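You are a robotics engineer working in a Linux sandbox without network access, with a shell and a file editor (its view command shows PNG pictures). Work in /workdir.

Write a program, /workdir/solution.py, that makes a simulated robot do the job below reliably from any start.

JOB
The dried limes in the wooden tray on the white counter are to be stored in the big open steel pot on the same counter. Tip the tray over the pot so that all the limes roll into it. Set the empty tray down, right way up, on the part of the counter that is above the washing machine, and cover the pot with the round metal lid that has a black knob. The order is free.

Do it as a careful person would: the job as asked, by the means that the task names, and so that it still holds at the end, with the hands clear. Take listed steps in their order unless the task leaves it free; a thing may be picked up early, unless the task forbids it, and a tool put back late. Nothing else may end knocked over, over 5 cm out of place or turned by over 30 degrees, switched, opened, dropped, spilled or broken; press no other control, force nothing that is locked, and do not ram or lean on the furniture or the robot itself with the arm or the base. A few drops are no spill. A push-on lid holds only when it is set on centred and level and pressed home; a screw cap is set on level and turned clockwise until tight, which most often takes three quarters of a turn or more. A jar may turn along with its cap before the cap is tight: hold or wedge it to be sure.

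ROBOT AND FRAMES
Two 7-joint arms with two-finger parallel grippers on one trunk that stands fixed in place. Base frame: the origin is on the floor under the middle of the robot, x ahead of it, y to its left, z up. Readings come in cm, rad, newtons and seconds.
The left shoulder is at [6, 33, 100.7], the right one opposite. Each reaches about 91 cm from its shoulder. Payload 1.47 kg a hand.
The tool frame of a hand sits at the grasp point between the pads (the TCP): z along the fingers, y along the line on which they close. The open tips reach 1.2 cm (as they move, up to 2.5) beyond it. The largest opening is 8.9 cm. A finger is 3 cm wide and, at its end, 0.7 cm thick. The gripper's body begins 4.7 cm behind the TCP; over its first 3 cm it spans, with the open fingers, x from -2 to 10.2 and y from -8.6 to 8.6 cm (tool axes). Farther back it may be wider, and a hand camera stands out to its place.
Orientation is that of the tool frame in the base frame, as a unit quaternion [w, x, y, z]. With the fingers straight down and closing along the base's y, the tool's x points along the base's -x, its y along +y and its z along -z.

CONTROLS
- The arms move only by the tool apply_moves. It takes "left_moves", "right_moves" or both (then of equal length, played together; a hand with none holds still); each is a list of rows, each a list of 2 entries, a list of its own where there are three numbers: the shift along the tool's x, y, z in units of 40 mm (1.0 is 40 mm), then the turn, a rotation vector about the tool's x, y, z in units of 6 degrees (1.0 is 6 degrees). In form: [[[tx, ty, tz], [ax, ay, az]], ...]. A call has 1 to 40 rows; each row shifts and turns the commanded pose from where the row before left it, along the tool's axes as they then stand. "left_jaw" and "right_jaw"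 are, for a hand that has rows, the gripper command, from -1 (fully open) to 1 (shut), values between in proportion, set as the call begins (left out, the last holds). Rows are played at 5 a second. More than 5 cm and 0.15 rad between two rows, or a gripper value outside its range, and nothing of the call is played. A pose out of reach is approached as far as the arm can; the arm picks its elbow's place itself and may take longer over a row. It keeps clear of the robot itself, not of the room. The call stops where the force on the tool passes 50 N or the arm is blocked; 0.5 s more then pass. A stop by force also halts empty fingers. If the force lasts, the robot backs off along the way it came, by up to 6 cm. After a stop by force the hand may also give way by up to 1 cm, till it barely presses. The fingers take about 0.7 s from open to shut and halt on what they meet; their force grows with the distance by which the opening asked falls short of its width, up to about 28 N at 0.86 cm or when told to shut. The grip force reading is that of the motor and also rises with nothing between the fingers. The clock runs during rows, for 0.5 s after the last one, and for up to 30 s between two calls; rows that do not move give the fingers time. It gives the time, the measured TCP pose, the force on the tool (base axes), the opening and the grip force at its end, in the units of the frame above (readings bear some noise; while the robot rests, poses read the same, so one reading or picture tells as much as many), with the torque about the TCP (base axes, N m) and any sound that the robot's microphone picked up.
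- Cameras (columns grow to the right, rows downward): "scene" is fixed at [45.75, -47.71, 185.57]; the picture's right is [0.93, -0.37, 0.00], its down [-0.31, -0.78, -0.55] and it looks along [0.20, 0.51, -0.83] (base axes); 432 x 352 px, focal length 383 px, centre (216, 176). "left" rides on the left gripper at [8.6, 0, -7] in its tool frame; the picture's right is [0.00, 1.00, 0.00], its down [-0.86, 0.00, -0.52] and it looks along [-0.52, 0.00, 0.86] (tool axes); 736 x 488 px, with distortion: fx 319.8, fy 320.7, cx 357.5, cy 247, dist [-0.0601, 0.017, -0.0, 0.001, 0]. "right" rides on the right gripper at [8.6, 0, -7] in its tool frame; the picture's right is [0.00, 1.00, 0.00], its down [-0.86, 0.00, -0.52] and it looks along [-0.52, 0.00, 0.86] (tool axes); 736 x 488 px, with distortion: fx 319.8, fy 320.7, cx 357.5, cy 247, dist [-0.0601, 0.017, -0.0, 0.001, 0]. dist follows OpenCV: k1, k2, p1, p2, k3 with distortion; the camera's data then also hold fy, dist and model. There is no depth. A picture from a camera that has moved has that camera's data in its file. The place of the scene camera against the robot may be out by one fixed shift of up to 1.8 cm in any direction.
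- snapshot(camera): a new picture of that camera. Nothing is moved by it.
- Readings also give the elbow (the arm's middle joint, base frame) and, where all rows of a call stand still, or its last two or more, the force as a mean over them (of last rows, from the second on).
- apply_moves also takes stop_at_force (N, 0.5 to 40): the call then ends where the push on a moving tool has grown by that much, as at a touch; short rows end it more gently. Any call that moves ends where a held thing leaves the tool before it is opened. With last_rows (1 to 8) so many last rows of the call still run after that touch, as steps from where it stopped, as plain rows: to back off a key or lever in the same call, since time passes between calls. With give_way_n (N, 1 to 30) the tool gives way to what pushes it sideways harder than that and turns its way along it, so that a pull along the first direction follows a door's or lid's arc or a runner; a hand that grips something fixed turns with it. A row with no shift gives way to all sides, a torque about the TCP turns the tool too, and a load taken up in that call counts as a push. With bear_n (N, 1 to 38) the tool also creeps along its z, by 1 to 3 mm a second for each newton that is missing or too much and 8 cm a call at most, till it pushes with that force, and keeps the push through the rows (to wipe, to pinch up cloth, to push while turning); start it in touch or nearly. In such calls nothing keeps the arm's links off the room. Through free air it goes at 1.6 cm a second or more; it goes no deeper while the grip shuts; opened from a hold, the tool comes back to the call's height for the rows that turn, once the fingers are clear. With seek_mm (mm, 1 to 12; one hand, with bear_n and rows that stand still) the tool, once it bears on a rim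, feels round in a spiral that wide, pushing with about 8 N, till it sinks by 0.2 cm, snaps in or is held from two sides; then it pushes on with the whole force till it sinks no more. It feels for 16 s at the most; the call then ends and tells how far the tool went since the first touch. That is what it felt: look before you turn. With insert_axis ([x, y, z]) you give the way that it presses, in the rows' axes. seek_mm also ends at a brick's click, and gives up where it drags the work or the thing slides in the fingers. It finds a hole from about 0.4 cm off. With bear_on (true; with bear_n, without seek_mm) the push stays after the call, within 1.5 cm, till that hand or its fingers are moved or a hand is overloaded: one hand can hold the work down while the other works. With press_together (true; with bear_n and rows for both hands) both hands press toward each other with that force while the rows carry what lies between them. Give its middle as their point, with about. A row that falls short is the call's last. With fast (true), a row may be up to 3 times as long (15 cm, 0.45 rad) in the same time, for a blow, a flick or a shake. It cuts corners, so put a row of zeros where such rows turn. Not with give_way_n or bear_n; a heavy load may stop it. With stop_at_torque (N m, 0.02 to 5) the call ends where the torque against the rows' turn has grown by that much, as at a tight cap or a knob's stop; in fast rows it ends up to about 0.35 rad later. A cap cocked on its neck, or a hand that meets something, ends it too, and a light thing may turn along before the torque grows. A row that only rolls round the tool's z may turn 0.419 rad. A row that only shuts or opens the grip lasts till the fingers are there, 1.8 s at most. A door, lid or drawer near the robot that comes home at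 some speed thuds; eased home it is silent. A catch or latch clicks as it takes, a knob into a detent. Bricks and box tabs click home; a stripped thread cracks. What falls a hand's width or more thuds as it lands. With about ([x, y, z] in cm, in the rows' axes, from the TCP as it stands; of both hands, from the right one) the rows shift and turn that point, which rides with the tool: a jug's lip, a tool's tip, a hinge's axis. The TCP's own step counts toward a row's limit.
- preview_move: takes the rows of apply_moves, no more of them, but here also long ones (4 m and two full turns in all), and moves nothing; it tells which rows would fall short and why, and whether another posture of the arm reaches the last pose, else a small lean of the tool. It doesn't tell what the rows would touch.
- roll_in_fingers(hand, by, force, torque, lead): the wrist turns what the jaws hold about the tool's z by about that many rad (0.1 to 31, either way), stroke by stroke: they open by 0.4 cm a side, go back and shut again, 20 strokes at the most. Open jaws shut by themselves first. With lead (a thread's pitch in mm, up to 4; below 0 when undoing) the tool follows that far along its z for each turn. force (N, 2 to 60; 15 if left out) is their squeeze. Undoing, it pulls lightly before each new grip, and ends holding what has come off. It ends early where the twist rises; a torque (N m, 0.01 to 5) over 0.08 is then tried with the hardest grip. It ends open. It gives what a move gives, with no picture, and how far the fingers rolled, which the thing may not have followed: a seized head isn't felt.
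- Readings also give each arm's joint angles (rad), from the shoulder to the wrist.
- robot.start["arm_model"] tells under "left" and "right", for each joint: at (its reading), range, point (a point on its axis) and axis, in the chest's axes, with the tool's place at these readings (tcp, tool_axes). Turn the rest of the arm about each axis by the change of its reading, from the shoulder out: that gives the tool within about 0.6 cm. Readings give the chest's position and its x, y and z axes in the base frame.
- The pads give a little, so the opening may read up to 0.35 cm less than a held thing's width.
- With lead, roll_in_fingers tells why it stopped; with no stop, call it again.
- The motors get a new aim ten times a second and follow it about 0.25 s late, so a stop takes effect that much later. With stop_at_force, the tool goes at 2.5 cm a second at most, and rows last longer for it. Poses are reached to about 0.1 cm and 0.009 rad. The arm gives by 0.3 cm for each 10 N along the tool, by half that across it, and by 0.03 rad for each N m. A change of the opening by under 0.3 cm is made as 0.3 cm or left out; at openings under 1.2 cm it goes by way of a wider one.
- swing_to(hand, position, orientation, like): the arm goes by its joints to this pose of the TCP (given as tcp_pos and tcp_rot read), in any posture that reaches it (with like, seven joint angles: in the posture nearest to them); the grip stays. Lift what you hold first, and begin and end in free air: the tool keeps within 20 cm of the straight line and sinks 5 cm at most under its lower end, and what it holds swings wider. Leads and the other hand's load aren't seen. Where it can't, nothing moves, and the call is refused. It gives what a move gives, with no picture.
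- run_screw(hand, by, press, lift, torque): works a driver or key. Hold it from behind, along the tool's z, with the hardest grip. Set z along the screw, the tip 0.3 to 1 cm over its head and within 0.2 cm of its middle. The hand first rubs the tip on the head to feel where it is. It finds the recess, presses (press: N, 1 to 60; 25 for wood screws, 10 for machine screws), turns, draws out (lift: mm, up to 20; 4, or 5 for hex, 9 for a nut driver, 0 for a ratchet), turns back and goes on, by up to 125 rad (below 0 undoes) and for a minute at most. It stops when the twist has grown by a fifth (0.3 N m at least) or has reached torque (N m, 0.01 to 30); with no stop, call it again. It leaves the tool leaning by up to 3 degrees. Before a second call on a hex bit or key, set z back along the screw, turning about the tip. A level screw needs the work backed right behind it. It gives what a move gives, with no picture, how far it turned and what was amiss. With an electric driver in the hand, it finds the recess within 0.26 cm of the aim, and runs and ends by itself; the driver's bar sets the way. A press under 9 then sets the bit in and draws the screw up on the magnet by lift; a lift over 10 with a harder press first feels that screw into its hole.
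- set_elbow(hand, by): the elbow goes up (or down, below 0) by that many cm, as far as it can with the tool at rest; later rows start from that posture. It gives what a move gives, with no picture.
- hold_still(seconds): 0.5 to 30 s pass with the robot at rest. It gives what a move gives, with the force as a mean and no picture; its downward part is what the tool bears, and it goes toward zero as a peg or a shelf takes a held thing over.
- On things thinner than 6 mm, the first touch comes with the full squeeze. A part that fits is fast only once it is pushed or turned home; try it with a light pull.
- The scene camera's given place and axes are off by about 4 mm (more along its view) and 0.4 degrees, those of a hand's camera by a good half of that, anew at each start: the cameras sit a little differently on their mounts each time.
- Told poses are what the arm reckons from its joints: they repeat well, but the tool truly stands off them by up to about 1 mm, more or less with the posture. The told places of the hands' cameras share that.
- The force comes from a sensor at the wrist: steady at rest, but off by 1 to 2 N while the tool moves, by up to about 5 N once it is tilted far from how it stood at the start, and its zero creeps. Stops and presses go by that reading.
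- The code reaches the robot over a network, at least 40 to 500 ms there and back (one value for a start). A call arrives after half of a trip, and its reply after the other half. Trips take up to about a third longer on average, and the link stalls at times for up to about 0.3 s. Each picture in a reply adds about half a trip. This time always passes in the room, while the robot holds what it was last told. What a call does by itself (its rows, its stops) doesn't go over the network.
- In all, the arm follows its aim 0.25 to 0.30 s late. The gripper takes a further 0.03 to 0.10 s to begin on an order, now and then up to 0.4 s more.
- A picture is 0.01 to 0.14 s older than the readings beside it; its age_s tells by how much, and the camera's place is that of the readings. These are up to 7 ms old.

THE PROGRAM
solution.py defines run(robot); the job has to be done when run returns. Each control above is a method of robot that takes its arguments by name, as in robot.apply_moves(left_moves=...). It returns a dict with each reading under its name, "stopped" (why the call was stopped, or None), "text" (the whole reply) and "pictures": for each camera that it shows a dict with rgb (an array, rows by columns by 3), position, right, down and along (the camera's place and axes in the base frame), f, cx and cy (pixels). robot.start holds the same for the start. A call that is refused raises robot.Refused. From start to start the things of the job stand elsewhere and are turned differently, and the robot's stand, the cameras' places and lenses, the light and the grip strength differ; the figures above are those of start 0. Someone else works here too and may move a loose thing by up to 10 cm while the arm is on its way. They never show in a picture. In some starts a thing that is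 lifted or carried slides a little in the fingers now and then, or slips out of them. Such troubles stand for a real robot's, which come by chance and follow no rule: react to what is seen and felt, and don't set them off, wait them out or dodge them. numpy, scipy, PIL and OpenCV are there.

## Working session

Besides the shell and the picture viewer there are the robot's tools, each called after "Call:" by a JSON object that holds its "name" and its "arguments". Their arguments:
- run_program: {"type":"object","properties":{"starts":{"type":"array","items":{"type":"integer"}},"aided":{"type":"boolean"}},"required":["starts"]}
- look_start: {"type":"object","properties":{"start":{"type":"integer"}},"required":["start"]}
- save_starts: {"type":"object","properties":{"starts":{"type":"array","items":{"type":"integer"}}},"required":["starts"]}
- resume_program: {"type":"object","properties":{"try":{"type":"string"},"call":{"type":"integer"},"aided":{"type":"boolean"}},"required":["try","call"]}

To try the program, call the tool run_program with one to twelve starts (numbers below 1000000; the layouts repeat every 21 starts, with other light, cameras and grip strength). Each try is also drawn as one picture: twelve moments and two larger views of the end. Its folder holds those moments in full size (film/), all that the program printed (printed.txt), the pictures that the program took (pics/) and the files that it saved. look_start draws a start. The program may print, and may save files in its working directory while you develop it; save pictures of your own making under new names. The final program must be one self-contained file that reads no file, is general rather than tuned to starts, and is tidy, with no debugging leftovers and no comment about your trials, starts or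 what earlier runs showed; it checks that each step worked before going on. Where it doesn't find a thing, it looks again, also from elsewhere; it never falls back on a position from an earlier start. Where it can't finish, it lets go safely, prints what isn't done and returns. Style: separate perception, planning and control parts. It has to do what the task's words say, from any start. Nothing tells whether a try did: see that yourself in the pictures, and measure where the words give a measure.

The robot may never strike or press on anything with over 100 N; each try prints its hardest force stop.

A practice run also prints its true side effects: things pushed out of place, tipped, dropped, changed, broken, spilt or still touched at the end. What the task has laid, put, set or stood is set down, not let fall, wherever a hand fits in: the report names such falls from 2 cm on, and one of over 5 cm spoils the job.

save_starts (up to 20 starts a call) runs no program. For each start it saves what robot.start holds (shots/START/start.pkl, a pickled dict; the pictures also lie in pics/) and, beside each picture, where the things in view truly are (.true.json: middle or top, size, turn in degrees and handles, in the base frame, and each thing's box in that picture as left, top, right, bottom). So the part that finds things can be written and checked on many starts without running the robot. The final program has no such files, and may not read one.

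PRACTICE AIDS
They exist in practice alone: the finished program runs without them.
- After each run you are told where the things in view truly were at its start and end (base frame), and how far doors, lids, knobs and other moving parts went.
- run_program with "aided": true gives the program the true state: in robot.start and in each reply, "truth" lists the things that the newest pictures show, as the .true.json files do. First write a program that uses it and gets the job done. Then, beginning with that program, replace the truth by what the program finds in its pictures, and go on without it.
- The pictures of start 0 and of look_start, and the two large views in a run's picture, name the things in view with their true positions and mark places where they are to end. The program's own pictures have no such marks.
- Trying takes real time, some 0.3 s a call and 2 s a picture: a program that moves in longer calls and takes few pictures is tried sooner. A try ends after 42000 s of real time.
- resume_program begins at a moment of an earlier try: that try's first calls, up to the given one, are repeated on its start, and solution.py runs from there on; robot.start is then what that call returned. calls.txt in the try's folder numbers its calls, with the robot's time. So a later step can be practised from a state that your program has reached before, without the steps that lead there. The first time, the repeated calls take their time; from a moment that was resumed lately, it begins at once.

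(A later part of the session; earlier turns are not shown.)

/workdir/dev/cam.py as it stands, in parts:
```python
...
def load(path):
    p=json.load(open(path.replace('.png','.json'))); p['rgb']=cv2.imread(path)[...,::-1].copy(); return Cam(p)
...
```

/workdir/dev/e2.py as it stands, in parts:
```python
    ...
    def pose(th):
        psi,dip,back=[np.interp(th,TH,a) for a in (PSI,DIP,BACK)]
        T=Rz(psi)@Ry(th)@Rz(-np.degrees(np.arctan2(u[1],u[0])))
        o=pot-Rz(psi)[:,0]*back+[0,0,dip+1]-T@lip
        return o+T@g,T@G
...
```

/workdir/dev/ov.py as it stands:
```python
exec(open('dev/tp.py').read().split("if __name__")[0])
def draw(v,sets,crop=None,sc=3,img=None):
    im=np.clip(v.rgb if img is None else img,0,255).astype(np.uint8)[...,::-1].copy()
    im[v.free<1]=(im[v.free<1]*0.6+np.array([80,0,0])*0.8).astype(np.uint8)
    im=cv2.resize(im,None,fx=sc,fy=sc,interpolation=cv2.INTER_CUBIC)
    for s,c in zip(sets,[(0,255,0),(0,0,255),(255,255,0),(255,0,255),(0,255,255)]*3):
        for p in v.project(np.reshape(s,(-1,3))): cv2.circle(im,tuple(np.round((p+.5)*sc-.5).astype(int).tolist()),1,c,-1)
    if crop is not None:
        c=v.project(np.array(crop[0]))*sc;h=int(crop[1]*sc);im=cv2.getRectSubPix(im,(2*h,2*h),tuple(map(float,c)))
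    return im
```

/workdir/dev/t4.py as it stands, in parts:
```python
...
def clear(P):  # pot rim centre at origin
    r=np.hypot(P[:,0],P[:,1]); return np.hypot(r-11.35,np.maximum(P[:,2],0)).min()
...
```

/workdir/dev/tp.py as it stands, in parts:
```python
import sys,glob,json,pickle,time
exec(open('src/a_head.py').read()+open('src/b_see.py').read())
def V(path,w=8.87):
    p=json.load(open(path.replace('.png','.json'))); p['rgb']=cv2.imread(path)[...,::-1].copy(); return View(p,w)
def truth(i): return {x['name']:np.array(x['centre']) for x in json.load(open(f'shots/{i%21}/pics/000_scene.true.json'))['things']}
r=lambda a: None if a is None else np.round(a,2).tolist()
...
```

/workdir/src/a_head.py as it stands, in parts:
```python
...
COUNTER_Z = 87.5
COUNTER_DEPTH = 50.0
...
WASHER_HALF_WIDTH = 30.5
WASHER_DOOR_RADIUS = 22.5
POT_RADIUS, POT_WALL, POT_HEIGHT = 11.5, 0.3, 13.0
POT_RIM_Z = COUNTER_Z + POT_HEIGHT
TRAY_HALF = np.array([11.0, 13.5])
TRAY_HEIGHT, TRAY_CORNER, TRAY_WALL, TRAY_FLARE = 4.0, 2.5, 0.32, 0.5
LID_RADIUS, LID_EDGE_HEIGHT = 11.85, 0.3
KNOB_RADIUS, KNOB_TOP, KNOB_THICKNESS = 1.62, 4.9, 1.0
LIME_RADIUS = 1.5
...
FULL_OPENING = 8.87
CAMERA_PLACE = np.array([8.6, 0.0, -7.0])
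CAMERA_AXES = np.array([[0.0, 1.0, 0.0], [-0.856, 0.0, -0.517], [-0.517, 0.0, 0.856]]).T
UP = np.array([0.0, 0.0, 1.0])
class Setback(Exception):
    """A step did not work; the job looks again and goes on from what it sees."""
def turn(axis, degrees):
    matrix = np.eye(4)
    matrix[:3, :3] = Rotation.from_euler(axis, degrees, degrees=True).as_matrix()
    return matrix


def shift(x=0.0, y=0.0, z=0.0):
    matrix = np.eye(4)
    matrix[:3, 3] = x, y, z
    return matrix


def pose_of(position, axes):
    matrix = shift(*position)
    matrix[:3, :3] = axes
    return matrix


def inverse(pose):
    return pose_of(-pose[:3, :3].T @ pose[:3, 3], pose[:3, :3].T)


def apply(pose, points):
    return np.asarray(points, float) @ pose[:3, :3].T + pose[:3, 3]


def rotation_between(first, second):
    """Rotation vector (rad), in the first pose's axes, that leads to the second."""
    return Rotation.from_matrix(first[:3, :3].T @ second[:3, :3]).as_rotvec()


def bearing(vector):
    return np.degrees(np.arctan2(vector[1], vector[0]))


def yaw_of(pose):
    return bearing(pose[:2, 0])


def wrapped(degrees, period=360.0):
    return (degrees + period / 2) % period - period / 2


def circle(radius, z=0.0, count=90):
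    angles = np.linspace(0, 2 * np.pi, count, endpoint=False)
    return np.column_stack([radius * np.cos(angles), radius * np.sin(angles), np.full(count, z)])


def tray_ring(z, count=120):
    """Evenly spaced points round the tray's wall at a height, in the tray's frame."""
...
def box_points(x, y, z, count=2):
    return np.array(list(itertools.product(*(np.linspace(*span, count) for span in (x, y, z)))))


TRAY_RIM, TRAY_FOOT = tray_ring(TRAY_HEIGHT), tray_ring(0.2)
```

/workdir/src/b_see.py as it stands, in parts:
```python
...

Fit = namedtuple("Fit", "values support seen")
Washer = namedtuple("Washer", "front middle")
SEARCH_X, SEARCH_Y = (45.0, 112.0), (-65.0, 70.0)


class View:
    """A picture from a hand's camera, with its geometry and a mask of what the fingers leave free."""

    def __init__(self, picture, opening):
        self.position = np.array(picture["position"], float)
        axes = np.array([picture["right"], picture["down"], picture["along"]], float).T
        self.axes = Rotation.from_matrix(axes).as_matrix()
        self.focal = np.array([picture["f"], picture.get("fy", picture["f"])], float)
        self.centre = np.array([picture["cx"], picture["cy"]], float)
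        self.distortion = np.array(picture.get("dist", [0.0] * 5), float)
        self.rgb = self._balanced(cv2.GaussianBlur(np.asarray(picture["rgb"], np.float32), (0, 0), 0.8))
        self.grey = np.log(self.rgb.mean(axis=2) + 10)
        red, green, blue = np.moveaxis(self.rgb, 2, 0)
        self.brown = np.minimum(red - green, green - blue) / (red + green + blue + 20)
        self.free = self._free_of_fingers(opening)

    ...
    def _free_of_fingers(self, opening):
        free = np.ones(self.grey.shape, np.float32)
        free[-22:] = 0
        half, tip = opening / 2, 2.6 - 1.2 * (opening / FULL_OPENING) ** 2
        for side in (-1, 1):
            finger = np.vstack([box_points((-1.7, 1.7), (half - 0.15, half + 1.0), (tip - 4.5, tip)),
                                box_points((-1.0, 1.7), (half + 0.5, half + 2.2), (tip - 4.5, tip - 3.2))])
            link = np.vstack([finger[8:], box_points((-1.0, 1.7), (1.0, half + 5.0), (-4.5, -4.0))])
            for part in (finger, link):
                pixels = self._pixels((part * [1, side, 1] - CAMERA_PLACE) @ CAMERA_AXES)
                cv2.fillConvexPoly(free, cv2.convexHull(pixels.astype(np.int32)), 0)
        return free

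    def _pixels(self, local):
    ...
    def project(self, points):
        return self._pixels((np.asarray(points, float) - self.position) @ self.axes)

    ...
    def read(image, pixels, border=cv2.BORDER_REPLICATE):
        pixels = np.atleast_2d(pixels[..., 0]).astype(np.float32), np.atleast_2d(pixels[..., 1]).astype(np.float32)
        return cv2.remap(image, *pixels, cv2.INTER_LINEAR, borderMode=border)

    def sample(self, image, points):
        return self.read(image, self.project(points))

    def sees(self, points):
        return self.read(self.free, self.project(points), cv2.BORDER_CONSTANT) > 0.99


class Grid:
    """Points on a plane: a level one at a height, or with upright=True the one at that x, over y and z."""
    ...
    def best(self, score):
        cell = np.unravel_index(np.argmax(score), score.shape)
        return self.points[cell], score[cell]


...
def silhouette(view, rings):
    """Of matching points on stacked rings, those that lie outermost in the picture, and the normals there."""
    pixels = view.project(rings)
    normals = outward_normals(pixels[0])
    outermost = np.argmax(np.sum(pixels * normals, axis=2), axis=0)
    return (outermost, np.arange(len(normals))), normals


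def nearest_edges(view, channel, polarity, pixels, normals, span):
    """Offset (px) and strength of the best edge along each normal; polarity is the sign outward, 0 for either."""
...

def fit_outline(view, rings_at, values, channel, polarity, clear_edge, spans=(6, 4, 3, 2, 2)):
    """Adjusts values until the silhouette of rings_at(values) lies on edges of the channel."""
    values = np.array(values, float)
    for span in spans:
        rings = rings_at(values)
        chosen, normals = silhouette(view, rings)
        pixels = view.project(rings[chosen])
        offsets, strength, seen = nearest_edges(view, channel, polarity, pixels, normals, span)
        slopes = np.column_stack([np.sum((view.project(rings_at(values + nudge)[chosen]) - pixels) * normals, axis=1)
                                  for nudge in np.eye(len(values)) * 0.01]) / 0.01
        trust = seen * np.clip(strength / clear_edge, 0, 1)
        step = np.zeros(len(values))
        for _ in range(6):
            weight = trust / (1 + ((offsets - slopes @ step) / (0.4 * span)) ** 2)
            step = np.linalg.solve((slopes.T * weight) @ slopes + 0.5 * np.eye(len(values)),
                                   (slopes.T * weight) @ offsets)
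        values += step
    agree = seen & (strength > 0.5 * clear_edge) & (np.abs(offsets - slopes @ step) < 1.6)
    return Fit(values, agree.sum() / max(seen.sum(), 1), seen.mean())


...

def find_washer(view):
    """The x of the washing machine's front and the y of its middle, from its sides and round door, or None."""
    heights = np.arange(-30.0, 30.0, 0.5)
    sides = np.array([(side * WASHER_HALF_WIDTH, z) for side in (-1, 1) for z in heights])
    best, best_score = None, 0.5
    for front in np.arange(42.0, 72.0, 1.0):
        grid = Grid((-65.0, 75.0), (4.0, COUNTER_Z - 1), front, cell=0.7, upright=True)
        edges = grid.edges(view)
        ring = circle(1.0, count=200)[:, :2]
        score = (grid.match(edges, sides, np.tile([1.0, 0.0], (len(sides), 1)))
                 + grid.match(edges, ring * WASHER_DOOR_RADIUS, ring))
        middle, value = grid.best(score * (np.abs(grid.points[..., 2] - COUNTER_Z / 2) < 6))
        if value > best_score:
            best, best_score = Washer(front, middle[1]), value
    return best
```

View /workdir/v/a.png

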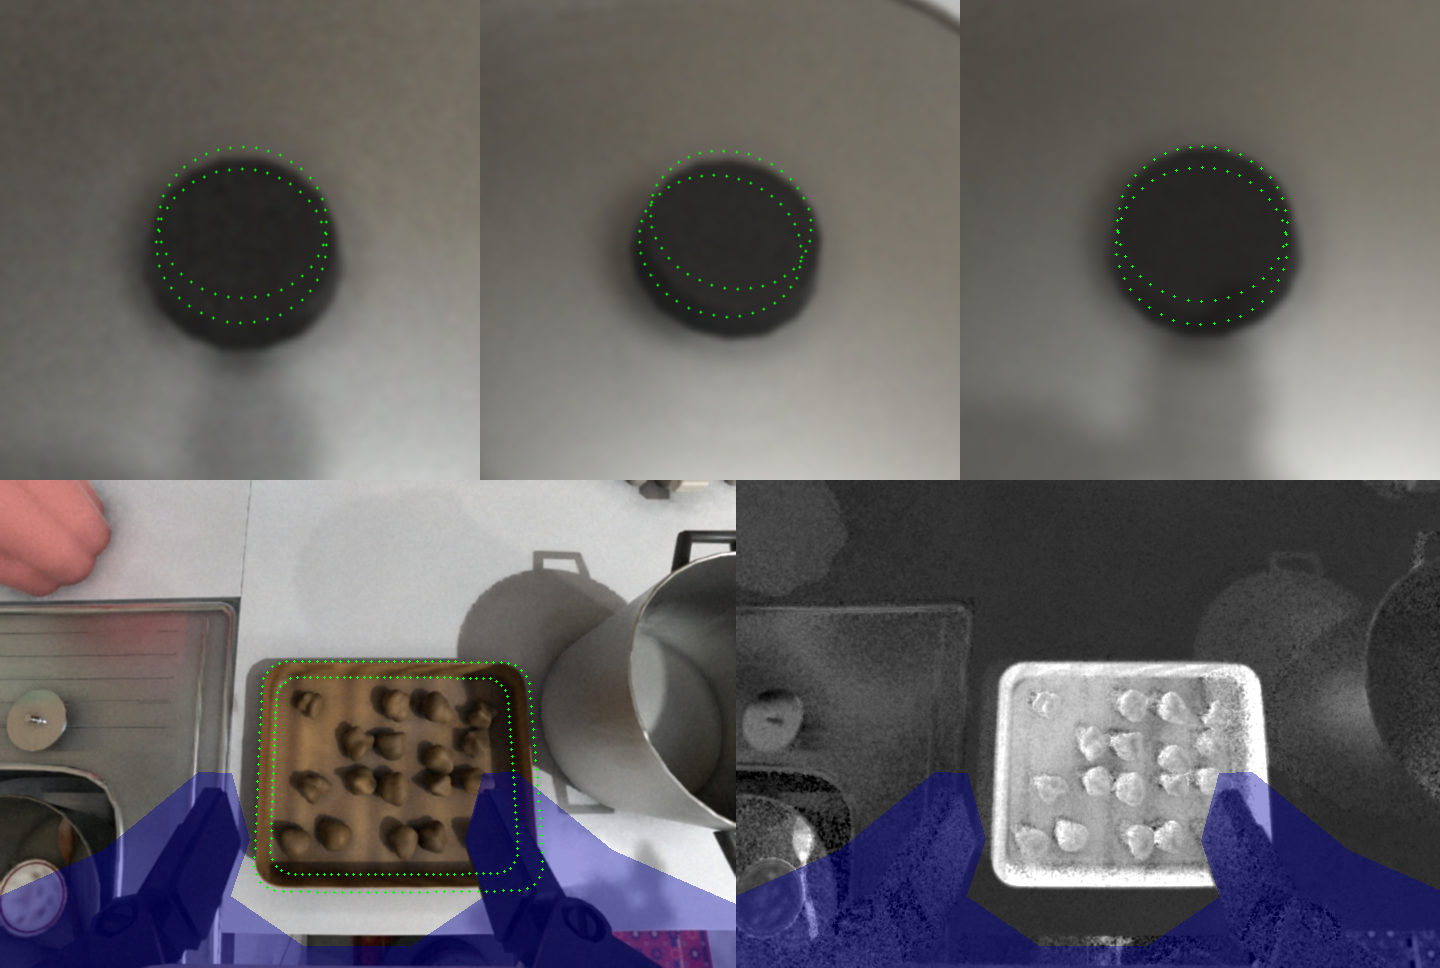

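```bash
cd /workdir; python3 - <<'E'
s=open('src/b_see.py').read()
a=s.index("        for side in (-1, 1):\n            finger"); b=s.index("        return free")
s=s[:a]+'''        finger = box_points((-1.6, 1.6), (half - 0.15, half + 1.1), (tip - 4.5, tip))
        link = np.vstack([box_points((-1.0, 1.7), (half + 0.1, half + 1.9), (tip - 4.5, tip - 3.2)),
                          box_points((0.0, 1.7), (1.6 + 0.25 * half, 5.0 + 0.5 * half), (-4.6, -4.0))])
        for part, side in itertools.product((finger, link), (-1, 1)):
            pixels = self._pixels((part * [1, side, 1] - CAMERA_PLACE) @ CAMERA_AXES)
            cv2.fillConvexPoly(free, cv2.convexHull(pixels.astype(np.int32)), 0)
'''+s[b:]
a=s.index("def fit_outline"); b=s.index("def find_washer")
s=s[:a]+'''def outline_errors(view, outline, rings_at, values, span):
    """For one outline in one view: offsets to the edges, their slopes by the values, edge strength and visibility."""
    channel, polarity, clear_edge = outline
    rings = rings_at(values)
    chosen, normals = silhouette(view, rings)
    pixels = view.project(rings[chosen])
    offsets, strength, seen = nearest_edges(view, getattr(view, channel), polarity, pixels, normals, span)
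    slopes = np.column_stack([np.sum((view.project(rings_at(values + nudge)[chosen]) - pixels) * normals, axis=1)
                              for nudge in np.eye(len(values)) * 0.01]) / 0.01
    return offsets, slopes, np.clip(strength / clear_edge, 0, 1), seen


def fit_shape(views, shape, pose_at, values, spans=(6, 4, 3, 2, 2)):
    """Adjusts values until the outlines of the shape, put at pose_at(values), lie on edges in the views."""
    values = np.array(values, float)
    for span in spans:
        parts = [outline_errors(view, outline, lambda v: apply(pose_at(v), rings), values, span)
                 for view in views for rings, outline in shape]
        offsets, slopes, strength, seen = (np.concatenate(column) for column in zip(*parts))
        step = np.zeros(len(values))
        for _ in range(6):
            weight = seen * strength / (1 + ((offsets - slopes @ step) / (0.4 * span)) ** 2)
            step = np.linalg.solve((slopes.T * weight) @ slopes + 2 * np.eye(len(values)),
                                   (slopes.T * weight) @ offsets)
        values += step
    agree = seen & (strength > 0.5) & (np.abs(offsets - slopes @ step) < 2.0)
    return Fit(pose_at(values), agree.sum() / max(seen.sum(), 1), seen.mean())


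def fit_level(view, shape, guess, spans=(6, 4, 3, 2, 2)):
    """Pose of a thing that stands level at the guessed height, or None. Its known size corrects the view's scale."""
    def pose_at(v):
        return shift(*v[:3]) @ guess @ turn("z", v[3] if shape is TRAY_SHAPE else 0)

    fit = fit_shape([view], shape, pose_at, np.zeros(4), spans)
    if fit.support < 0.65 or fit.seen < 0.3 or abs(fit.pose[2, 3] - guess[2, 3]) > 1.6:
        return None
    fit.pose[2, 3] = guess[2, 3]
    return fit.pose


def find_pot(view):
    """Pose of the middle of the open pot's rim, with x along its handles, or None."""
    grid = Grid(SEARCH_X, SEARCH_Y, POT_RIM_Z)
    guess, score = grid.best(grid.rings(view, POT_RIM_RADIUS))
    pot = fit_level(view, POT_SHAPE, shift(*guess)) if score > 0.45 else None
    if pot is None:
        return None
    bar = box_points((POT_HANDLE_REACH - 0.6,) * 2, (-3.0, 3.0), (-POT_HANDLE_DROP,) * 2, 5)
    yaws = np.arange(0, 360, 4)
    greys = view.sample(view.grey, np.array([apply(pot @ turn("z", yaw), bar) for yaw in yaws]))
    return pot @ turn("z", yaws[np.argmin(greys.mean(axis=1) + np.roll(greys.mean(axis=1), len(yaws) // 2))])


def dark_spots(view, grid, inner_radius, outer_radius, exceptions):
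    """How much darker than its surround, but for a few of twelve directions, a spot at each cell is."""
    grey = view.sample(view.grey, grid.points)
    size = int(2 * inner_radius / grid.cell) | 1
    inner = cv2.dilate(grey, cv2.getStructuringElement(cv2.MORPH_ELLIPSE, (size, size)))
    cells = np.round(circle(outer_radius, count=12)[:, :2] / grid.cell).astype(int)
    around = np.sort([np.roll(grey, tuple(cell), axis=(0, 1)) for cell in cells], axis=0)[exceptions]
    return ((around - inner) * view.sees(grid.points)).astype(np.float32)


def find_lid(view, rest_z):
    """Pose of the middle of the lid's underside, if it lies level at that height with its knob up, or None."""
    grid = Grid(SEARCH_X, SEARCH_Y, rest_z + LID_EDGE_HEIGHT)
    darkness = dark_spots(view, Grid(SEARCH_X, SEARCH_Y, rest_z + KNOB_TOP - 0.4), 1.0, 4.6, 2)
    has_knob = np.clip(cv2.dilate(darkness, np.ones((5, 5), np.uint8)) / 0.5, 0, 1)
    guess, score = grid.best(grid.rings(view, LID_RADIUS) * has_knob)
    return fit_level(view, LID_SHAPE, shift(guess[0], guess[1], rest_z), (9, 6, 4, 3, 3)) if score > 0.3 else None


def fit_flat_tray(view, guess):
    return fit_level(view, TRAY_SHAPE, guess, (20, 14, 9, 6, 4, 3, 3))


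def find_tray(view):
    """Pose of the middle of the tray's underside, if it stands flat on the counter, or None."""
    grid = Grid(SEARCH_X, SEARCH_Y, COUNTER_Z + TRAY_HEIGHT - 0.5)
    wood = ((view.sample(view.brown, grid.points) > 0.04) & view.sees(grid.points)).astype(np.uint8)
    wood = cv2.morphologyEx(wood, cv2.MORPH_OPEN, np.ones((5, 5), np.uint8))
    _, labels, stats, _ = cv2.connectedComponentsWithStats(wood)
    for label in np.flatnonzero(stats[1:, cv2.CC_STAT_AREA] * grid.cell ** 2 > 350) + 1:
        middle, (length, width), angle = cv2.minAreaRect(grid.points[labels == label][:, :2].astype(np.float32))
        for yaw in (angle, angle + 90) if length < width else (angle + 90, angle):
            tray = fit_flat_tray(view, shift(*middle, COUNTER_Z) @ turn("z", wrapped(yaw - 30, 180) + 30))
            if tray is not None:
                return tray
    return None


'''+s[b:]
s=s.replace('''Fit = namedtuple("Fit", "values support seen")
''','''Fit = namedtuple("Fit", "pose support seen")
''').replace('''SEARCH_X, SEARCH_Y = (45.0, 112.0), (-65.0, 70.0)
''','''SEARCH_X, SEARCH_Y = (45.0, 112.0), (-65.0, 70.0)

# A shape is a list of outlines: stacked rings, and the channel, outward sign and clear strength of their edge.
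POT_SHAPE = [(circle(POT_RIM_RADIUS)[None], ("grey", 0, 0.05))]
LID_SHAPE = [(circle(LID_RADIUS, LID_EDGE_HEIGHT)[None], ("grey", 0, 0.05)),
             (np.array([circle(KNOB_RADIUS, z, 30) for z in (KNOB_TOP - 0.1, KNOB_TOP - KNOB_THICKNESS)]),
              ("grey", 1, 0.1))]
TRAY_SHAPE = [(np.array([TRAY_RIM, TRAY_FOOT]), ("brown", -1, 0.012))]
''').replace("self.brown = np.minimum(red - green, green - blue) / (red + green + blue + 20)","self.brown = np.minimum(np.minimum(red - green, green - blue) / (red + green + blue + 20), 0.09)")
open('src/b_see.py','w').write(s)
s=open('src/a_head.py').read()
s=s.replace("POT_RADIUS, POT_WALL, POT_HEIGHT = 11.5, 0.3, 13.0","POT_RADIUS, POT_RIM_RADIUS, POT_HEIGHT = 11.5, 11.2, 13.0\nPOT_HANDLE_REACH, POT_HANDLE_DROP = 15.25, 2.5").replace("1.62, 4.9, 1.0","1.72, 4.9, 1.0")
open('src/a_head.py','w').write(s)
E
cat > dev/tq.py <<'E'
exec(open('dev/ov.py').read())
_f=fit_shape;LOG=[]
def fit_shape(*a,**k):
    f=_f(*a,**k);LOG.append(f'z{f.pose[2,3]:.2f} s{f.support:.2f} v{f.seen:.2f}');return f
for d in sorted(glob.glob('runs/012_*')):
    T=truth(int(d.split('start')[1])); print(d)
    fs=sorted(x for x in glob.glob(d+'/pics/*.png') if '000_' not in x)
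    for nm,ks,fn,ref in (('pot',(0,1,4),find_pot,T['festive pot']),('lid',(0,1,5),lambda v:find_lid(v,COUNTER_Z),np.zeros(3)),('tray',(0,2),find_tray,T['dried lime tray']),('pre',(3,),lambda v:fit_flat_tray(v,shift(*T['dried lime tray'][:2]+.5,COUNTER_Z)),T['dried lime tray'])):
        print('  ',nm,end=' ')
        for k in ks:
            LOG.clear();o=fn(V(fs[k],2.2 if k==3 else 8.87));print(None if o is None else r([*(o[:2,3]-ref[:2]),yaw_of(o)]),*LOG,end=' | ')
        print()
o=[]
for k in (0,3,4,5):
    v=V(fs[k],2.2 if k==3 else 8.87);P=shift(82,5,100.5)
    o.append(draw(v,[apply(P@turn('z',y),box_points((14.65,14.65),(-3,3),(-2.5,-2.5),5)) for y in (0,180)]+[apply(P,circle(11.2))],None,1))
cv2.imwrite('v/a.png',np.vstack([np.hstack(o[:2]),np.hstack(o[2:])]))
E
python3 dev/tq.py
```

```text
runs/012_start1
   pot [0.42, 0.2, 4.0] z100.20 s1.00 v1.00 | [0.42, 0.15, 176.0] z100.19 s0.96 v1.00 | [0.34, 0.16, 176.0] z100.19 s1.00 v1.00 | 
   lid [67.32, -15.86, 0.0] z86.80 s0.84 v1.00 | [67.05, -15.65, 0.0] z87.25 s0.93 v1.00 | [66.66, -15.71, 0.0] z87.63 s0.91 v0.62 | 
   tray [0.15, 0.41, -0.03] z87.47 s0.98 v0.99 | [0.27, 0.25, 0.03] z87.16 s1.00 v0.87 | 
   pre [0.18, 0.11, -0.06] z86.98 s1.00 v0.55 | 
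runs/012_start14
   pot [0.2, -0.01, 4.0] z100.07 s0.91 v1.00 | [0.23, -0.0, 176.0] z100.65 s0.93 v1.00 | [0.12, -0.15, 176.0] z100.68 s1.00 v1.00 | 
   lid [69.33, -22.79, 0.0] z86.49 s0.83 v0.91 | [69.2, -22.15, 0.0] z87.60 s0.96 v1.00 | [68.79, -22.14, 0.0] z87.98 s0.99 v0.68 | 
   tray [-0.12, 0.34, -0.16] z87.34 s0.99 v1.00 | [0.05, 0.27, -0.02] z87.29 s1.00 v0.87 | 
   pre [0.03, 0.2, -0.0] z87.26 s1.00 v0.47 | 
runs/012_start16
   pot [-0.4, -0.33, 176.0] z100.14 s0.92 v1.00 | [-0.17, 0.04, 0.0] z100.56 s0.99 v1.00 | [-0.29, 0.02, 176.0] z100.45 s1.00 v1.00 | 
   lid [74.83, -17.7, 0.0] z87.03 s0.86 v1.00 | [74.99, -16.77, 0.0] z87.34 s0.92 v1.00 | [75.26, -16.8, 0.0] z87.24 s0.82 v0.92 | 
   tray [-0.6, -0.03, -0.33] z87.11 s1.00 v0.94 | [-0.52, -0.07, -0.11] z87.48 s1.00 v0.86 | 
   pre [-0.39, -0.1, 0.01] z87.45 s1.00 v0.45 | 
runs/012_start4
   pot [0.08, -0.06, 4.0] z99.88 s0.99 v1.00 | [0.01, -0.11, 0.0] z101.20 s0.91 v1.00 | [-0.11, -0.35, 116.0] z101.13 s1.00 v1.00 | 
   lid [65.09, -21.14, 0.0] z86.66 s0.85 v0.89 | [64.84, -20.75, 0.0] z88.18 s0.97 v0.97 | [64.59, -21.06, 0.0] z88.32 s0.82 v0.55 | 
   tray [0.0, 0.16, -0.28] z86.86 s0.98 v1.00 | [0.01, 0.18, -0.22] z86.87 s1.00 v0.85 | 
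   pre [-0.21, 0.26, 0.01] z86.89 s1.00 v0.54 | 
runs/012_start5
   pot [0.21, 0.06, 128.0] z100.46 s1.00 v1.00 | [0.05, -0.24, 4.0] z100.68 s0.99 v1.00 | [-0.06, -0.2, 176.0] z100.73 s1.00 v1.00 | 
   lid [72.23, -16.98, 0.0] z87.44 s0.77 v1.00 | [71.65, -17.14, 0.0] z87.97 s0.85 v1.00 | [71.92, -16.93, 0.0] z87.57 s0.71 v0.86 | 
   tray [-0.12, 0.28, 0.08] z87.54 s1.00 v0.99 | [0.03, 0.12, 0.21] z87.45 s1.00 v0.87 | 
   pre [0.1, 0.06, 0.26] z87.36 s1.00 v0.46 | 
runs/012_start7
   pot [0.22, -0.32, 120.0] z100.77 s0.94 v1.00 | [0.52, -0.26, 176.0] z99.99 s0.96 v1.00 | [0.3, -0.11, 176.0] z100.00 s1.00 v1.00 | 
   lid [76.73, -17.86, 0.0] z87.66 s0.87 v1.00 | [76.61, -17.32, 0.0] z86.96 s0.97 v1.00 | [76.38, -17.14, 0.0] z87.26 s0.97 v0.84 | 
   tray [0.04, -0.19, 0.05] z87.58 s0.99 v1.00 | [0.18, -0.25, 0.02] z87.57 s1.00 v0.87 | 
   pre [0.23, -0.23, 0.24] z87.47 s1.00 v0.46 | 
```

View /workdir/v/a.png

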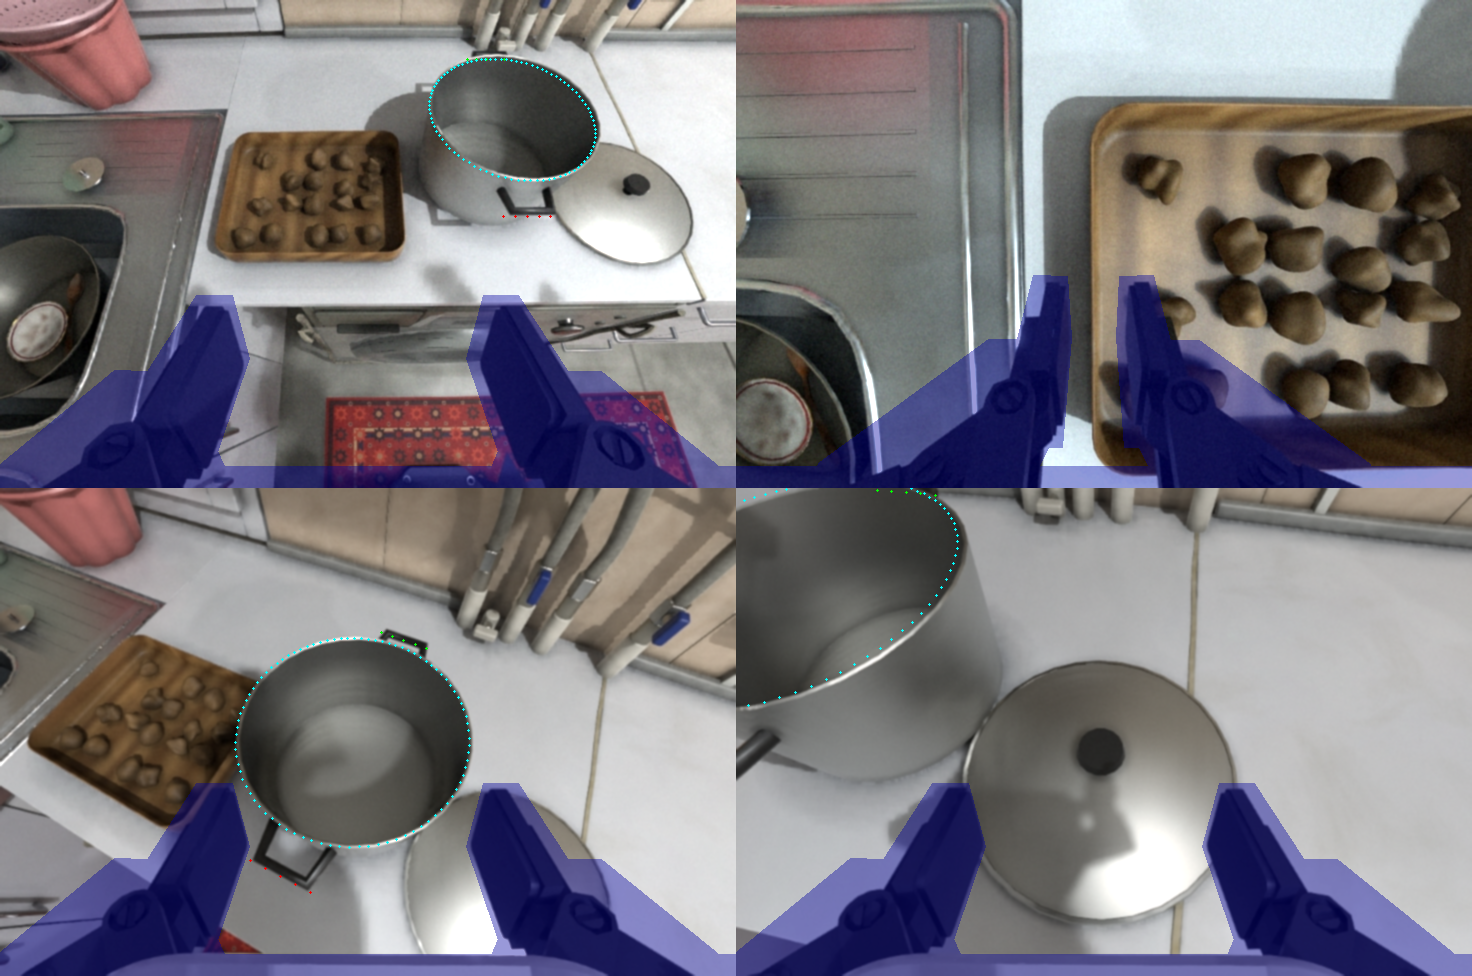

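```bash
cd /workdir; python3 - <<'E'
s=open('src/b_see.py').read()
a=s.index("    bar = box_points((POT_HANDLE_REACH"); b=s.index("def dark_spots")
s=s[:a]+'''    thin_and_dark = cv2.morphologyEx(view.grey, cv2.MORPH_BLACKHAT, np.ones((15, 15), np.uint8))
    thin_and_dark = cv2.dilate(np.minimum(thin_and_dark, 0.6), np.ones((3, 3), np.uint8))
    yaws = np.arange(-90, 90, 3)
    handles = np.array([apply(pot @ turn("z", yaw), POT_HANDLES) for yaw in yaws])
    return pot @ turn("z", yaws[np.argmax(np.sum(view.sample(thin_and_dark, handles) * view.sees(handles), axis=1))])


'''+s[b:]
open('src/b_see.py','w').write(s)
s=open('src/a_head.py').read()
s=s.replace("POT_HANDLE_REACH, POT_HANDLE_DROP = 15.25, 2.5\n","")
s+='''POT_HANDLES = np.array([(side * x, y, -1.5) for side in (-1, 1) for x in (12.4, 13.2, 14.0, 14.8)
                        for y in (np.linspace(-2.8, 2.8, 7) if x > 14.5 else (-2.8, 2.8))])
'''
open('src/a_head.py','w').write(s)
E
cat > /tmp/k.py <<'E'
exec(open('dev/ov.py').read())
D=[]
for d in sorted(glob.glob('runs/012_*')):
    fs=sorted(x for x in glob.glob(d+'/pics/*.png') if '000_' not in x)
    vs=[V(fs[k]) for k in (0,1,4,5)]
    print([round(yaw_of(find_pot(v))) for v in vs[:3]],end='')
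    T=truth(int(d.split('start')[1]))
    for v,vp in((vs[0],vs[0]),(vs[1],vs[1]),(vs[3],vs[2])):
        dz=fit_shape([vp],POT_SHAPE,lambda q:shift(*q),[*T['festive pot'][:2],100.5]).pose[2,3]-100.5
        D.append((v,find_lid(v,COUNTER_Z),dz))
print()
def res(x):
    eh,R,kr,kt=x;out=[]
    for v,g,dz in D:
        e=fit_shape([v],[(circle(R,eh)[None],("grey",0,.05))],lambda q:shift(*q)@g,[0,0,dz],(5,3,2)).pose[:3,3]
        k=fit_shape([v],[(np.array([circle(kr,z,30) for z in(4.8,4.9-kt)]),("grey",1,.1))],lambda q:shift(q[0],q[1],dz)@g,[0,0],(5,3,2)).pose[:3,3]
        out.append([*(k-e)[:2],e[2]-87.5-dz])
    return np.array(out)
for x in ((.3,11.85,1.72,1),(.6,11.8,1.72,1),(.9,11.7,1.72,1),(1.2,11.6,1.72,1),(.9,11.8,1.72,1)):
    o=res(x);print(x,[r(o[k::3].mean(0)) for k in range(3)],r(o.std(0)))
for v,g,dz in D[2::3]:
    f=fit_shape([v],[(np.array([circle(1.72,z,30) for z in(4.8,3.9)]),("grey",1,.1))],lambda q:shift(q[0],q[1],dz)@g@np.diag([q[2],q[2],1,1]),[0,0,1],(5,3,2));print(round(f.pose[0,0]*1.72,2),end=' ')
E
python3 /tmp/k.py
```

```text
[-3, 3, 0][-3, 0, 0][-3, 0, 0][-3, 0, 0][0, 0, 0][0, 3, 0]
(0.3, 11.85, 1.72, 1) [[-0.31, 0.4, -0.07], [-0.36, -0.0, -0.11], [-0.17, -0.09, 0.13]] [0.17, 0.24, 0.2]
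(0.6, 11.8, 1.72, 1) [[-0.21, 0.24, -0.19], [-0.27, -0.02, -0.23], [-0.14, -0.09, -0.07]] [0.16, 0.17, 0.18]
(0.9, 11.7, 1.72, 1) [[-0.03, -0.13, -0.13], [-0.08, -0.06, -0.16], [-0.13, -0.09, -0.21]] [0.14, 0.1, 0.17]
(1.2, 11.6, 1.72, 1) [[0.17, -0.44, -0.09], [0.11, -0.09, -0.08], [-0.06, -0.08, -0.3]] [0.16, 0.21, 0.21]
(0.9, 11.8, 1.72, 1) [[-0.21, 0.24, -0.49], [-0.27, -0.02, -0.53], [-0.14, -0.09, -0.36]] [0.15, 0.17, 0.18]
1.75 1.74 1.73 1.74 1.73 1.73 
```

```bash
cd /workdir; python3 - <<'E'
s=open('src/a_head.py').read()
s=s.replace("LID_RADIUS, LID_EDGE_HEIGHT = 11.85, 0.3","LID_RADIUS, LID_EDGE_HEIGHT, LID_SKIRT = 11.67, 0.9, 0.7\nLID_SEATED_Z = POT_RIM_Z - LID_SKIRT").replace("1.72, 4.9, 1.0","1.73, 4.9, 1.0")
s=s.replace('''def apply(pose''','''def moved(pose, offset):
    """The pose shifted along the base axes."""
    return shift(*offset) @ pose


def gap_between(first, second):
    return np.linalg.norm(first[:3, 3] - second[:3, 3])


def level_offset(first, second):
    """The level vector from the first pose to the second."""
    return (second[:3, 3] - first[:3, 3]) * [1, 1, 0]


def unit(vector):
    return vector / (np.linalg.norm(vector) + 1e-9)


def tilt_of(pose):
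    return np.degrees(np.arccos(np.clip(pose[2, 2], -1, 1)))


def apply(pose''')
open('src/a_head.py','w').write(s)
E
cat > src/c_plan.py <<'E'


# ------------------------------------------------------------------------------------------------ planning

ARM_LENGTH, WRIST_TO_TCP, WRIST_OFFSET = 64.9, 24.7, 7.6
HAND_BODY = np.vstack([box_points((-1.5, 1.5), (-2.0, 2.0), (-4.0, 2.5), 3),
                       box_points((-3.5, 3.5), (-6.5, 6.5), (-18.0, -5.0), 6),
                       box_points((7.0, 10.2), (-2.5, 2.5), (-10.0, -5.0), 3)])
TRAY_BODY = np.vstack([tray_ring(z) for z in (0.0, 2.0, TRAY_HEIGHT)]
                      + [tray_ring(0.0) * scale for scale in (0.9, 0.8, 0.6, 0.4, 0.2)])
SPOUT = np.array([*(TRAY_CORNER * (1 - np.sqrt(0.5)) - TRAY_HALF), TRAY_HEIGHT])
SPOUT_BEARING = -135.0
TRAVEL_Z = POT_RIM_Z + 12.0

# The pour, by tilt: its heading against the arm's line to the pot, and how far the spout is past the pot's middle.
POUR_TILTS = [0, 30, 55, 70, 90, 105, 125]
POUR_HEADINGS = [-70, -75, -95, -104, -114, -119, -124]
POUR_REACHES = [-6.0, -4.0, 0.5, 0.5, -1.5, -2.0, -2.0]
POUR_CLEARANCE = 2.0


class ArmModel:
    """Kinematics of one arm."""

    def __init__(self, start, side):
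        model = start["arm_model"][side]
        chest = pose_of(start["chest position"], np.array(start["chest axes"]).T)
        self.zero = np.array(model["at"])
        self.limits = np.array(model["range"]).T + [[0.05], [-0.05]]
        self.points = apply(chest, model["point"])
        self.axes = np.array([unit(chest[:3, :3] @ axis) for axis in model["axis"]])
        self.tool = chest @ pose_of(model["tcp"], Rotation.from_matrix(np.array(model["tool_axes"]).T).as_matrix())
        self.shoulder = apply(chest, [6.0, 33.0 if side == "left" else -33.0, 0.0])

    def forward(self, joints):
        """The tool's pose, and a point on and the direction of each joint's axis."""
        carried, points, axes = np.eye(4), [], []
        for point, axis, angle in zip(self.points, self.axes, joints - self.zero):
            points.append(apply(carried, point))
            axes.append(carried[:3, :3] @ axis)
            rotation = Rotation.from_rotvec(axis * angle).as_matrix()
            carried = carried @ pose_of(point - rotation @ point, rotation)
        return carried @ self.tool, np.array(points), np.array(axes)

    def working_posture(self, pose):
        """Joint angles for the pose with the elbow up and the wrist unwound."""
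        joints = np.array([0.0, -0.5, 0.0, 2.0, 0.0, 0.6, 0.0])
        for _ in range(60):
            tool, points, axes = self.forward(joints)
            error = np.r_[(pose - tool)[:3, 3] / 30, tool[:3, :3] @ rotation_between(tool, pose)]
            if np.linalg.norm(error) < 1e-3:
                break
            jacobian = np.vstack([np.cross(axes, tool[:3, 3] - points).T / 30, axes.T])
            step = jacobian.T @ np.linalg.solve(jacobian @ jacobian.T + 2e-3 * np.eye(6), error)
            joints = np.clip(joints + step * min(1, 0.4 / np.abs(step).max()), *self.limits)
        return joints

    def spare_reach(self, *poses):
        """How far the arm is from being stretched out, at the worst of the poses."""
        poses = np.array(poses)
        wrist = poses[:, :3, 3] - WRIST_TO_TCP * poses[:, :3, 2] - self.shoulder
        along = np.sum(wrist * poses[:, :3, 2], axis=1)
        across = np.sqrt(np.maximum(np.sum(wrist ** 2, axis=1) - along ** 2, 0))
        return ARM_LENGTH - np.hypot(along, across - WRIST_OFFSET).max()

    def bearing_to(self, pose):
        return bearing(pose[:3, 3] - self.shoulder)


def hand_pose(position, heading, lean):
    """Fingers leaning from straight down toward the heading and closing level, with the camera on top."""
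    return shift(*position) @ turn("z", heading) @ turn("y", -lean) @ turn("x", 180)


def viewpoint(eye, heading, lean):
    return hand_pose(eye, heading, lean) @ shift(*-CAMERA_PLACE)


def pot_clearance(points, pot):
    """Least distance from the points to the pot's wall and handles."""
    local = apply(inverse(pot), points)
    to_wall = np.hypot(np.hypot(local[:, 0], local[:, 1]) - POT_RIM_RADIUS, np.maximum(local[:, 2], 0)).min() - 0.3
    return min(to_wall, np.linalg.norm(local[:, None] - POT_HANDLES, axis=2).min() - 0.6)


def shaft_clearance(points, pot):
    """The same for points that go straight up or down past the pot; below zero if one is over it."""
    local = apply(inverse(pot), points)[:, :2]
    return min(np.linalg.norm(local, axis=1).min() - POT_RADIUS,
               np.linalg.norm(local[:, None] - POT_HANDLES[:, :2], axis=2).min() - 0.6)


def sidestep(points, pot, wanted):
    """The level shift away from the pot after which the points can go straight up."""
    away = unit((points.mean(axis=0) - pot[:3, 3]) * [1, 1, 0])
    return next((away * length for length in np.arange(0, 7, 0.5)
                 if shaft_clearance(points + away * length, pot) >= wanted), away * 7)


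def tray_grips(model, tray):
    """Poses of the hand in the tray's frame, astride its left end wall, best first."""
    for along in (-0.5, -3.5, 2.0, -5.5):
        grips = (hand_pose((along, TRAY_HALF[1] - 0.25, 3.3 + 0.012 * (lean - 25)), 0, lean)
                 for lean in (25, 32, 39, 46, 53))
        yield from itertools.islice((grip for grip in grips if model.spare_reach(
            tray @ grip, moved(tray @ grip, UP * 10)) > 1.0), 1)


class Pour:
    """Tray poses that tip it by one corner, with that corner as deep in the pot's mouth as is safe."""

    def __init__(self, model, pot, grip):
        self.pot, self.heading = pot, model.bearing_to(pot)
        self.tilts = np.arange(0.0, POUR_TILTS[-1] + 1, 5)
        self.heights = [self._lowest_safe_height(tilt) for tilt in self.tilts]
        self.heading = max(self.heading + np.arange(-25, 26, 2.5), key=lambda heading: min(
            2.5, self._spare_reach(model, grip, heading)) - 0.02 * abs(heading - model.bearing_to(pot)))
        self.spare_reach = self._spare_reach(model, grip, self.heading)

    def _pose(self, tilt, heading, height):
        return (shift(*self.pot[:3, 3]) @ turn("z", heading + np.interp(tilt, POUR_TILTS, POUR_HEADINGS))
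                @ shift(np.interp(tilt, POUR_TILTS, POUR_REACHES), 0, height)
                @ turn("y", tilt) @ turn("z", -SPOUT_BEARING) @ shift(*-SPOUT))

    def _lowest_safe_height(self, tilt):
        height = 7.5
        while height > -4.5 and pot_clearance(apply(self._pose(tilt, self.heading, height - 0.25), TRAY_BODY),
                                              self.pot) >= POUR_CLEARANCE:
            height -= 0.25
        return height

    def _spare_reach(self, model, grip, heading):
        return model.spare_reach(*(self._pose(tilt, heading, height) @ grip
                                   for tilt, height in zip(self.tilts, self.heights)))

    def tray_at(self, tilt):
        return self._pose(tilt, self.heading, np.interp(tilt, self.tilts, self.heights))

    def path(self, first, last, step):
        return [self.tray_at(tilt) for tilt in np.linspace(first, last, int(abs(last - first) / step) + 1)]


def share_over_washer(tray, washer):
    return np.mean(np.abs(apply(tray, box_points(*zip(-TRAY_HALF, TRAY_HALF), (0, 0), 12))[::12, 1] - washer.middle)
                   < WASHER_HALF_WIDTH)


def distance_to_tray(tray, point):
    outside = np.abs(apply(inverse(tray), point)[:2]) - (TRAY_HALF - TRAY_CORNER)
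    return np.linalg.norm(np.maximum(outside, 0)) - TRAY_CORNER


def tray_place(model, grip, pot, washer, obstacles):
    """The free place in reach at which most of the tray is over the washing machine, or None.

    Obstacles are pairs of a point and the radius that has to stay free round it.
    """
    places = []
    for yaw, half_depth, half_width in ((0, *TRAY_HALF), (90, *TRAY_HALF[::-1])):
        for x in np.arange(washer.front + half_depth + 4, washer.front + COUNTER_DEPTH - half_depth - 6, 1.5):
            for y in np.arange(half_width + 2 - WASHER_HALF_WIDTH, WASHER_HALF_WIDTH, 0.5):
                overhang = max(0, abs(y) + half_width - WASHER_HALF_WIDTH) / half_width
                places.append((overhang + 0.002 * abs(x - washer.front - 20), x, washer.middle + y, yaw))
    for _, x, y, yaw in sorted(places):
        tray = shift(x, y, COUNTER_Z) @ turn("z", yaw)
        if (distance_to_tray(tray, pot[:3, 3]) > POT_RADIUS + 1.5
                and all(distance_to_tray(tray, point) > radius for point, radius in obstacles)
                and model.spare_reach(tray @ grip, moved(tray @ grip, UP * 16)) > 1.5
                and shaft_clearance(apply(tray, TRAY_RIM), pot) > 1.5
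                and pot_clearance(apply(tray @ grip, HAND_BODY), pot) > 3.0):
            return tray
    return None


def knob_grip(lid, heading, lean):
    """Pose of the hand with the knob between the pads' low corners, which stay clear of the lid's dome."""
    corner = apply(hand_pose((0, 0, 0), 0, lean), [-1.5, 0, 2.3])
    return hand_pose(apply(shift(*lid[:3, 3]) @ turn("z", heading), [0.5, 0, KNOB_TOP - 1.8] - corner), heading, lean)


def seated_lid(pot):
    return shift(pot[0, 3], pot[1, 3], LID_SEATED_Z)


def lid_lean(model, lid, pot):
    """The least lean of the fingers with which the arm can carry the lid from where it lies to the pot."""
    def spare_reach(lean):
        return model.spare_reach(*(moved(knob_grip(place, model.bearing_to(place), lean), UP * height)
                                   for place in (lid, seated_lid(pot)) for height in (0, 5)))

    return max(range(55, 76, 4), key=lambda lean: min(spare_reach(lean), 2.5))
E
cat > src/d_move.py <<'E'


# ------------------------------------------------------------------------------------------------- control

STILL = [[0.0, 0.0, 0.0], [0.0, 0.0, 0.0]]


class Arm:
    """One arm with its latest readings, and whether it is meant to be holding something."""

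    def __init__(self, robot, side):
        self.robot, self.side = robot, side
        self.model = ArmModel(robot.start, side)
        self.holding = False
        self._note(robot.start)

    def _note(self, reply):
        w, x, y, z = reply[self.side + "_tcp_rot"]
        self.pose = pose_of(reply[self.side + "_tcp_pos"], Rotation.from_quat([x, y, z, w]).as_matrix())
        self.opening = reply[self.side + "_gripper_width"]
        self.force = np.array(reply.get(self.side + "_mean force", reply[self.side + "_contact_force"]))
        self.stopped = reply.get("stopped")
        if self.holding and self.opening < 0.12:
            self.holding = False
            raise Setback(f"what the {self.side} hand held has slipped out")

    def _play(self, rows, **options):
        for first in range(0, len(rows), 40):
            self._note(self.robot.apply_moves(**{self.side + "_moves": rows[first:first + 40]}, **options))
            if self.stopped:
                break

    def _rows(self, poses, step, turn_step):
        rows, here = [], self.pose
        for goal in poses:
            offset, rotation = (goal - here)[:3, 3], rotation_between(here, goal)
            count = int(max(np.linalg.norm(offset) / step, np.degrees(np.linalg.norm(rotation)) / turn_step)) + 1
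            for row in range(count):
                axes = here[:3, :3] @ Rotation.from_rotvec(rotation * row / count).as_matrix()
                rows.append([(axes.T @ offset / count / 4).tolist(), (np.degrees(rotation) / count / 6).tolist()])
            here = goal
        return rows

    def _jaw(self, opening):
        return {} if opening is None else {self.side + "_jaw": float(np.clip(1 - 2 * opening / FULL_OPENING, -1, 1))}

    def move(self, *poses, step=3.0, turn_step=6.0, opening=None):
        """Goes through the poses on straight lines, and makes sure that it has arrived."""
        self._play(self._rows(poses, step, turn_step), **self._jaw(opening))
        if self.stopped or gap_between(self.pose, poses[-1]) > 1.2:
            raise Setback(f"the {self.side} hand did not get where it was sent ({self.stopped or 'out of reach'})")

    def feel(self, offset, force, step=0.45):
        """Moves by the offset until a touch of that force; tells whether there was one."""
        self._play(self._rows([moved(self.pose, offset)], step, 6.0), stop_at_force=force)
        return bool(self.stopped)

    def wait(self, rows=3):
        self._play([STILL] * rows)

    def open(self, opening):
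        self.holding = False
        self._play([STILL] * 3, **self._jaw(opening))

    def shut(self, least, most):
        """Shuts the fingers; tells whether they hold something of a width in that range."""
        self._play([STILL] * 5, **self._jaw(0))
        self.holding = least <= self.opening <= most
        return self.holding

    def swing(self, pose):
        """Goes to the pose by the joints, ending in the working posture."""
        x, y, z, w = Rotation.from_matrix(pose[:3, :3]).as_quat().tolist()
        self._note(self.robot.swing_to(hand=self.side, position=pose[:3, 3].tolist(), orientation=[w, x, y, z],
                                       like=self.model.working_posture(pose).tolist()))

    def travel(self, pose, opening=None):
        """Takes the empty hand to the pose over the top of everything on the counter."""
        def lifted(low):
            return moved(low, UP * max(0.0, POT_RIM_Z + 8 - low[2, 3]))

        if self.pose[2, 3] < POT_RIM_Z + 7:
            self._play(self._rows([lifted(self.pose)], 3.0, 6.0))
        self.move(lifted(pose), pose, opening=opening)

    def look(self):
        return View(self.robot.snapshot(camera=self.side)["pictures"][self.side], self.opening)
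E
cat > dev/t7.py <<'E'
import time
exec(''.join(open(f'src/{n}.py').read() for n in('a_head','b_see','c_plan')))
import pickle
st=pickle.load(open('shots/0/start.pkl','rb'));L=ArmModel(st,'left');R=ArmModel(st,'right')
for px,py in((82,5),(77,5),(77,0),(77,10),(86,0),(77,-10),(70,12),(82,15)):
    pot=shift(px,py,100.5);tray=shift(px-6,py+28,87.5);g=list(tray_grips(L,tray));t0=time.time();P=Pour(L,pot,g[0]);t1=time.time()
    pl=tray_place(L,g[0],pot,Washer(px-25,py),[(np.array([px-8,py-22,88]),13)])
    print(px,py,len(g),round(tilt_of(g[0])),'head',round(P.heading-L.bearing_to(pot),1),'spare',round(P.spare_reach,1),'place',pl[:2,3]-[px,py],yaw_of(pl),'lean',lid_lean(R,shift(px-8,py-22,87.5),pot),round(t1-t0,2),round(time.time()-t1,2))
    if px==82 and py==5:
        print(P.heights);print([round(L.spare_reach(P.tray_at(t)@g[0]),1) for t in P.tilts]);print([round(pot_clearance(apply(P.tray_at(t)@g[0],HAND_BODY),pot),1) for t in P.tilts],max(apply(P.tray_at(t)@g[0],HAND_BODY)[:,2].max() for t in P.tilts),max(apply(P.tray_at(t),TRAY_BODY)[:,2].max() for t in P.tilts))
E
python3 dev/t7.py | sed 's/np.float64//g'
```

```text
82 5 4 155 head 0.0 spare 3.6 place [-4.5 24.5] 89.99999999999999 lean 59 0.84 0.04
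[6.5, 6.0, 5.75, 5.25, 4.75, 4.25, 3.75, 3.0, 2.0, 1.0, -0.25, -1.25, -2.25, -3.0, -3.75, -4.25, -4.5, -4.5, -4.5, -4.5, -4.5, -4.5, -4.5, -4.5, -4.5, -4.5]
[(8.6), (7.7), (6.8), (6.0), (5.3), (4.7), (4.2), (3.7), (3.6), (3.9), (4.6), (5.5), (6.5), (7.5), (8.7), (9.8), (10.9), (11.9), (13.0), (14.0), (15.1), (16.2), (17.2), (18.1), (18.9), (19.5)]
[(16.4), (16.4), (16.7), (16.7), (16.7), (16.7), (16.7), (16.3), (15.6), (15.1), (14.3), (13.8), (13.4), (13.1), (12.7), (12.2), (11.7), (11.2), (10.4), (9.5), (8.7), (7.8), (7.0), (6.3), (5.6), (5.0)] 132.85291412687823 128.55889435331756
77 5 4 155 head 0.0 spare 7.8 place [-4.5 24.5] 89.99999999999999 lean 55 0.85 0.04
77 0 4 155 head 0.0 spare 6.0 place [-4.5 24.5] 89.99999999999999 lean 55 0.84 0.04
77 10 4 155 head 0.0 spare 9.3 place [ 4.5 24. ] 89.99999999999999 lean 55 0.85 0.04
86 0 4 155 head 0.0 spare -1.4 place [-6.  24.5] 89.99999999999999 lean 63 0.82 0.04
77 -10 4 155 head 0.0 spare 1.8 place [-4.5 24.5] 89.99999999999999 lean 55 0.83 0.04
70 12 4 155 head 0.0 spare 15.5 place [-4.5 24.5] 89.99999999999999 lean 55 0.84 0.04
82 15 4 155 head 0.0 spare 6.2 place [-1.5 24. ] 89.99999999999999 lean 75 0.85 0.04
```

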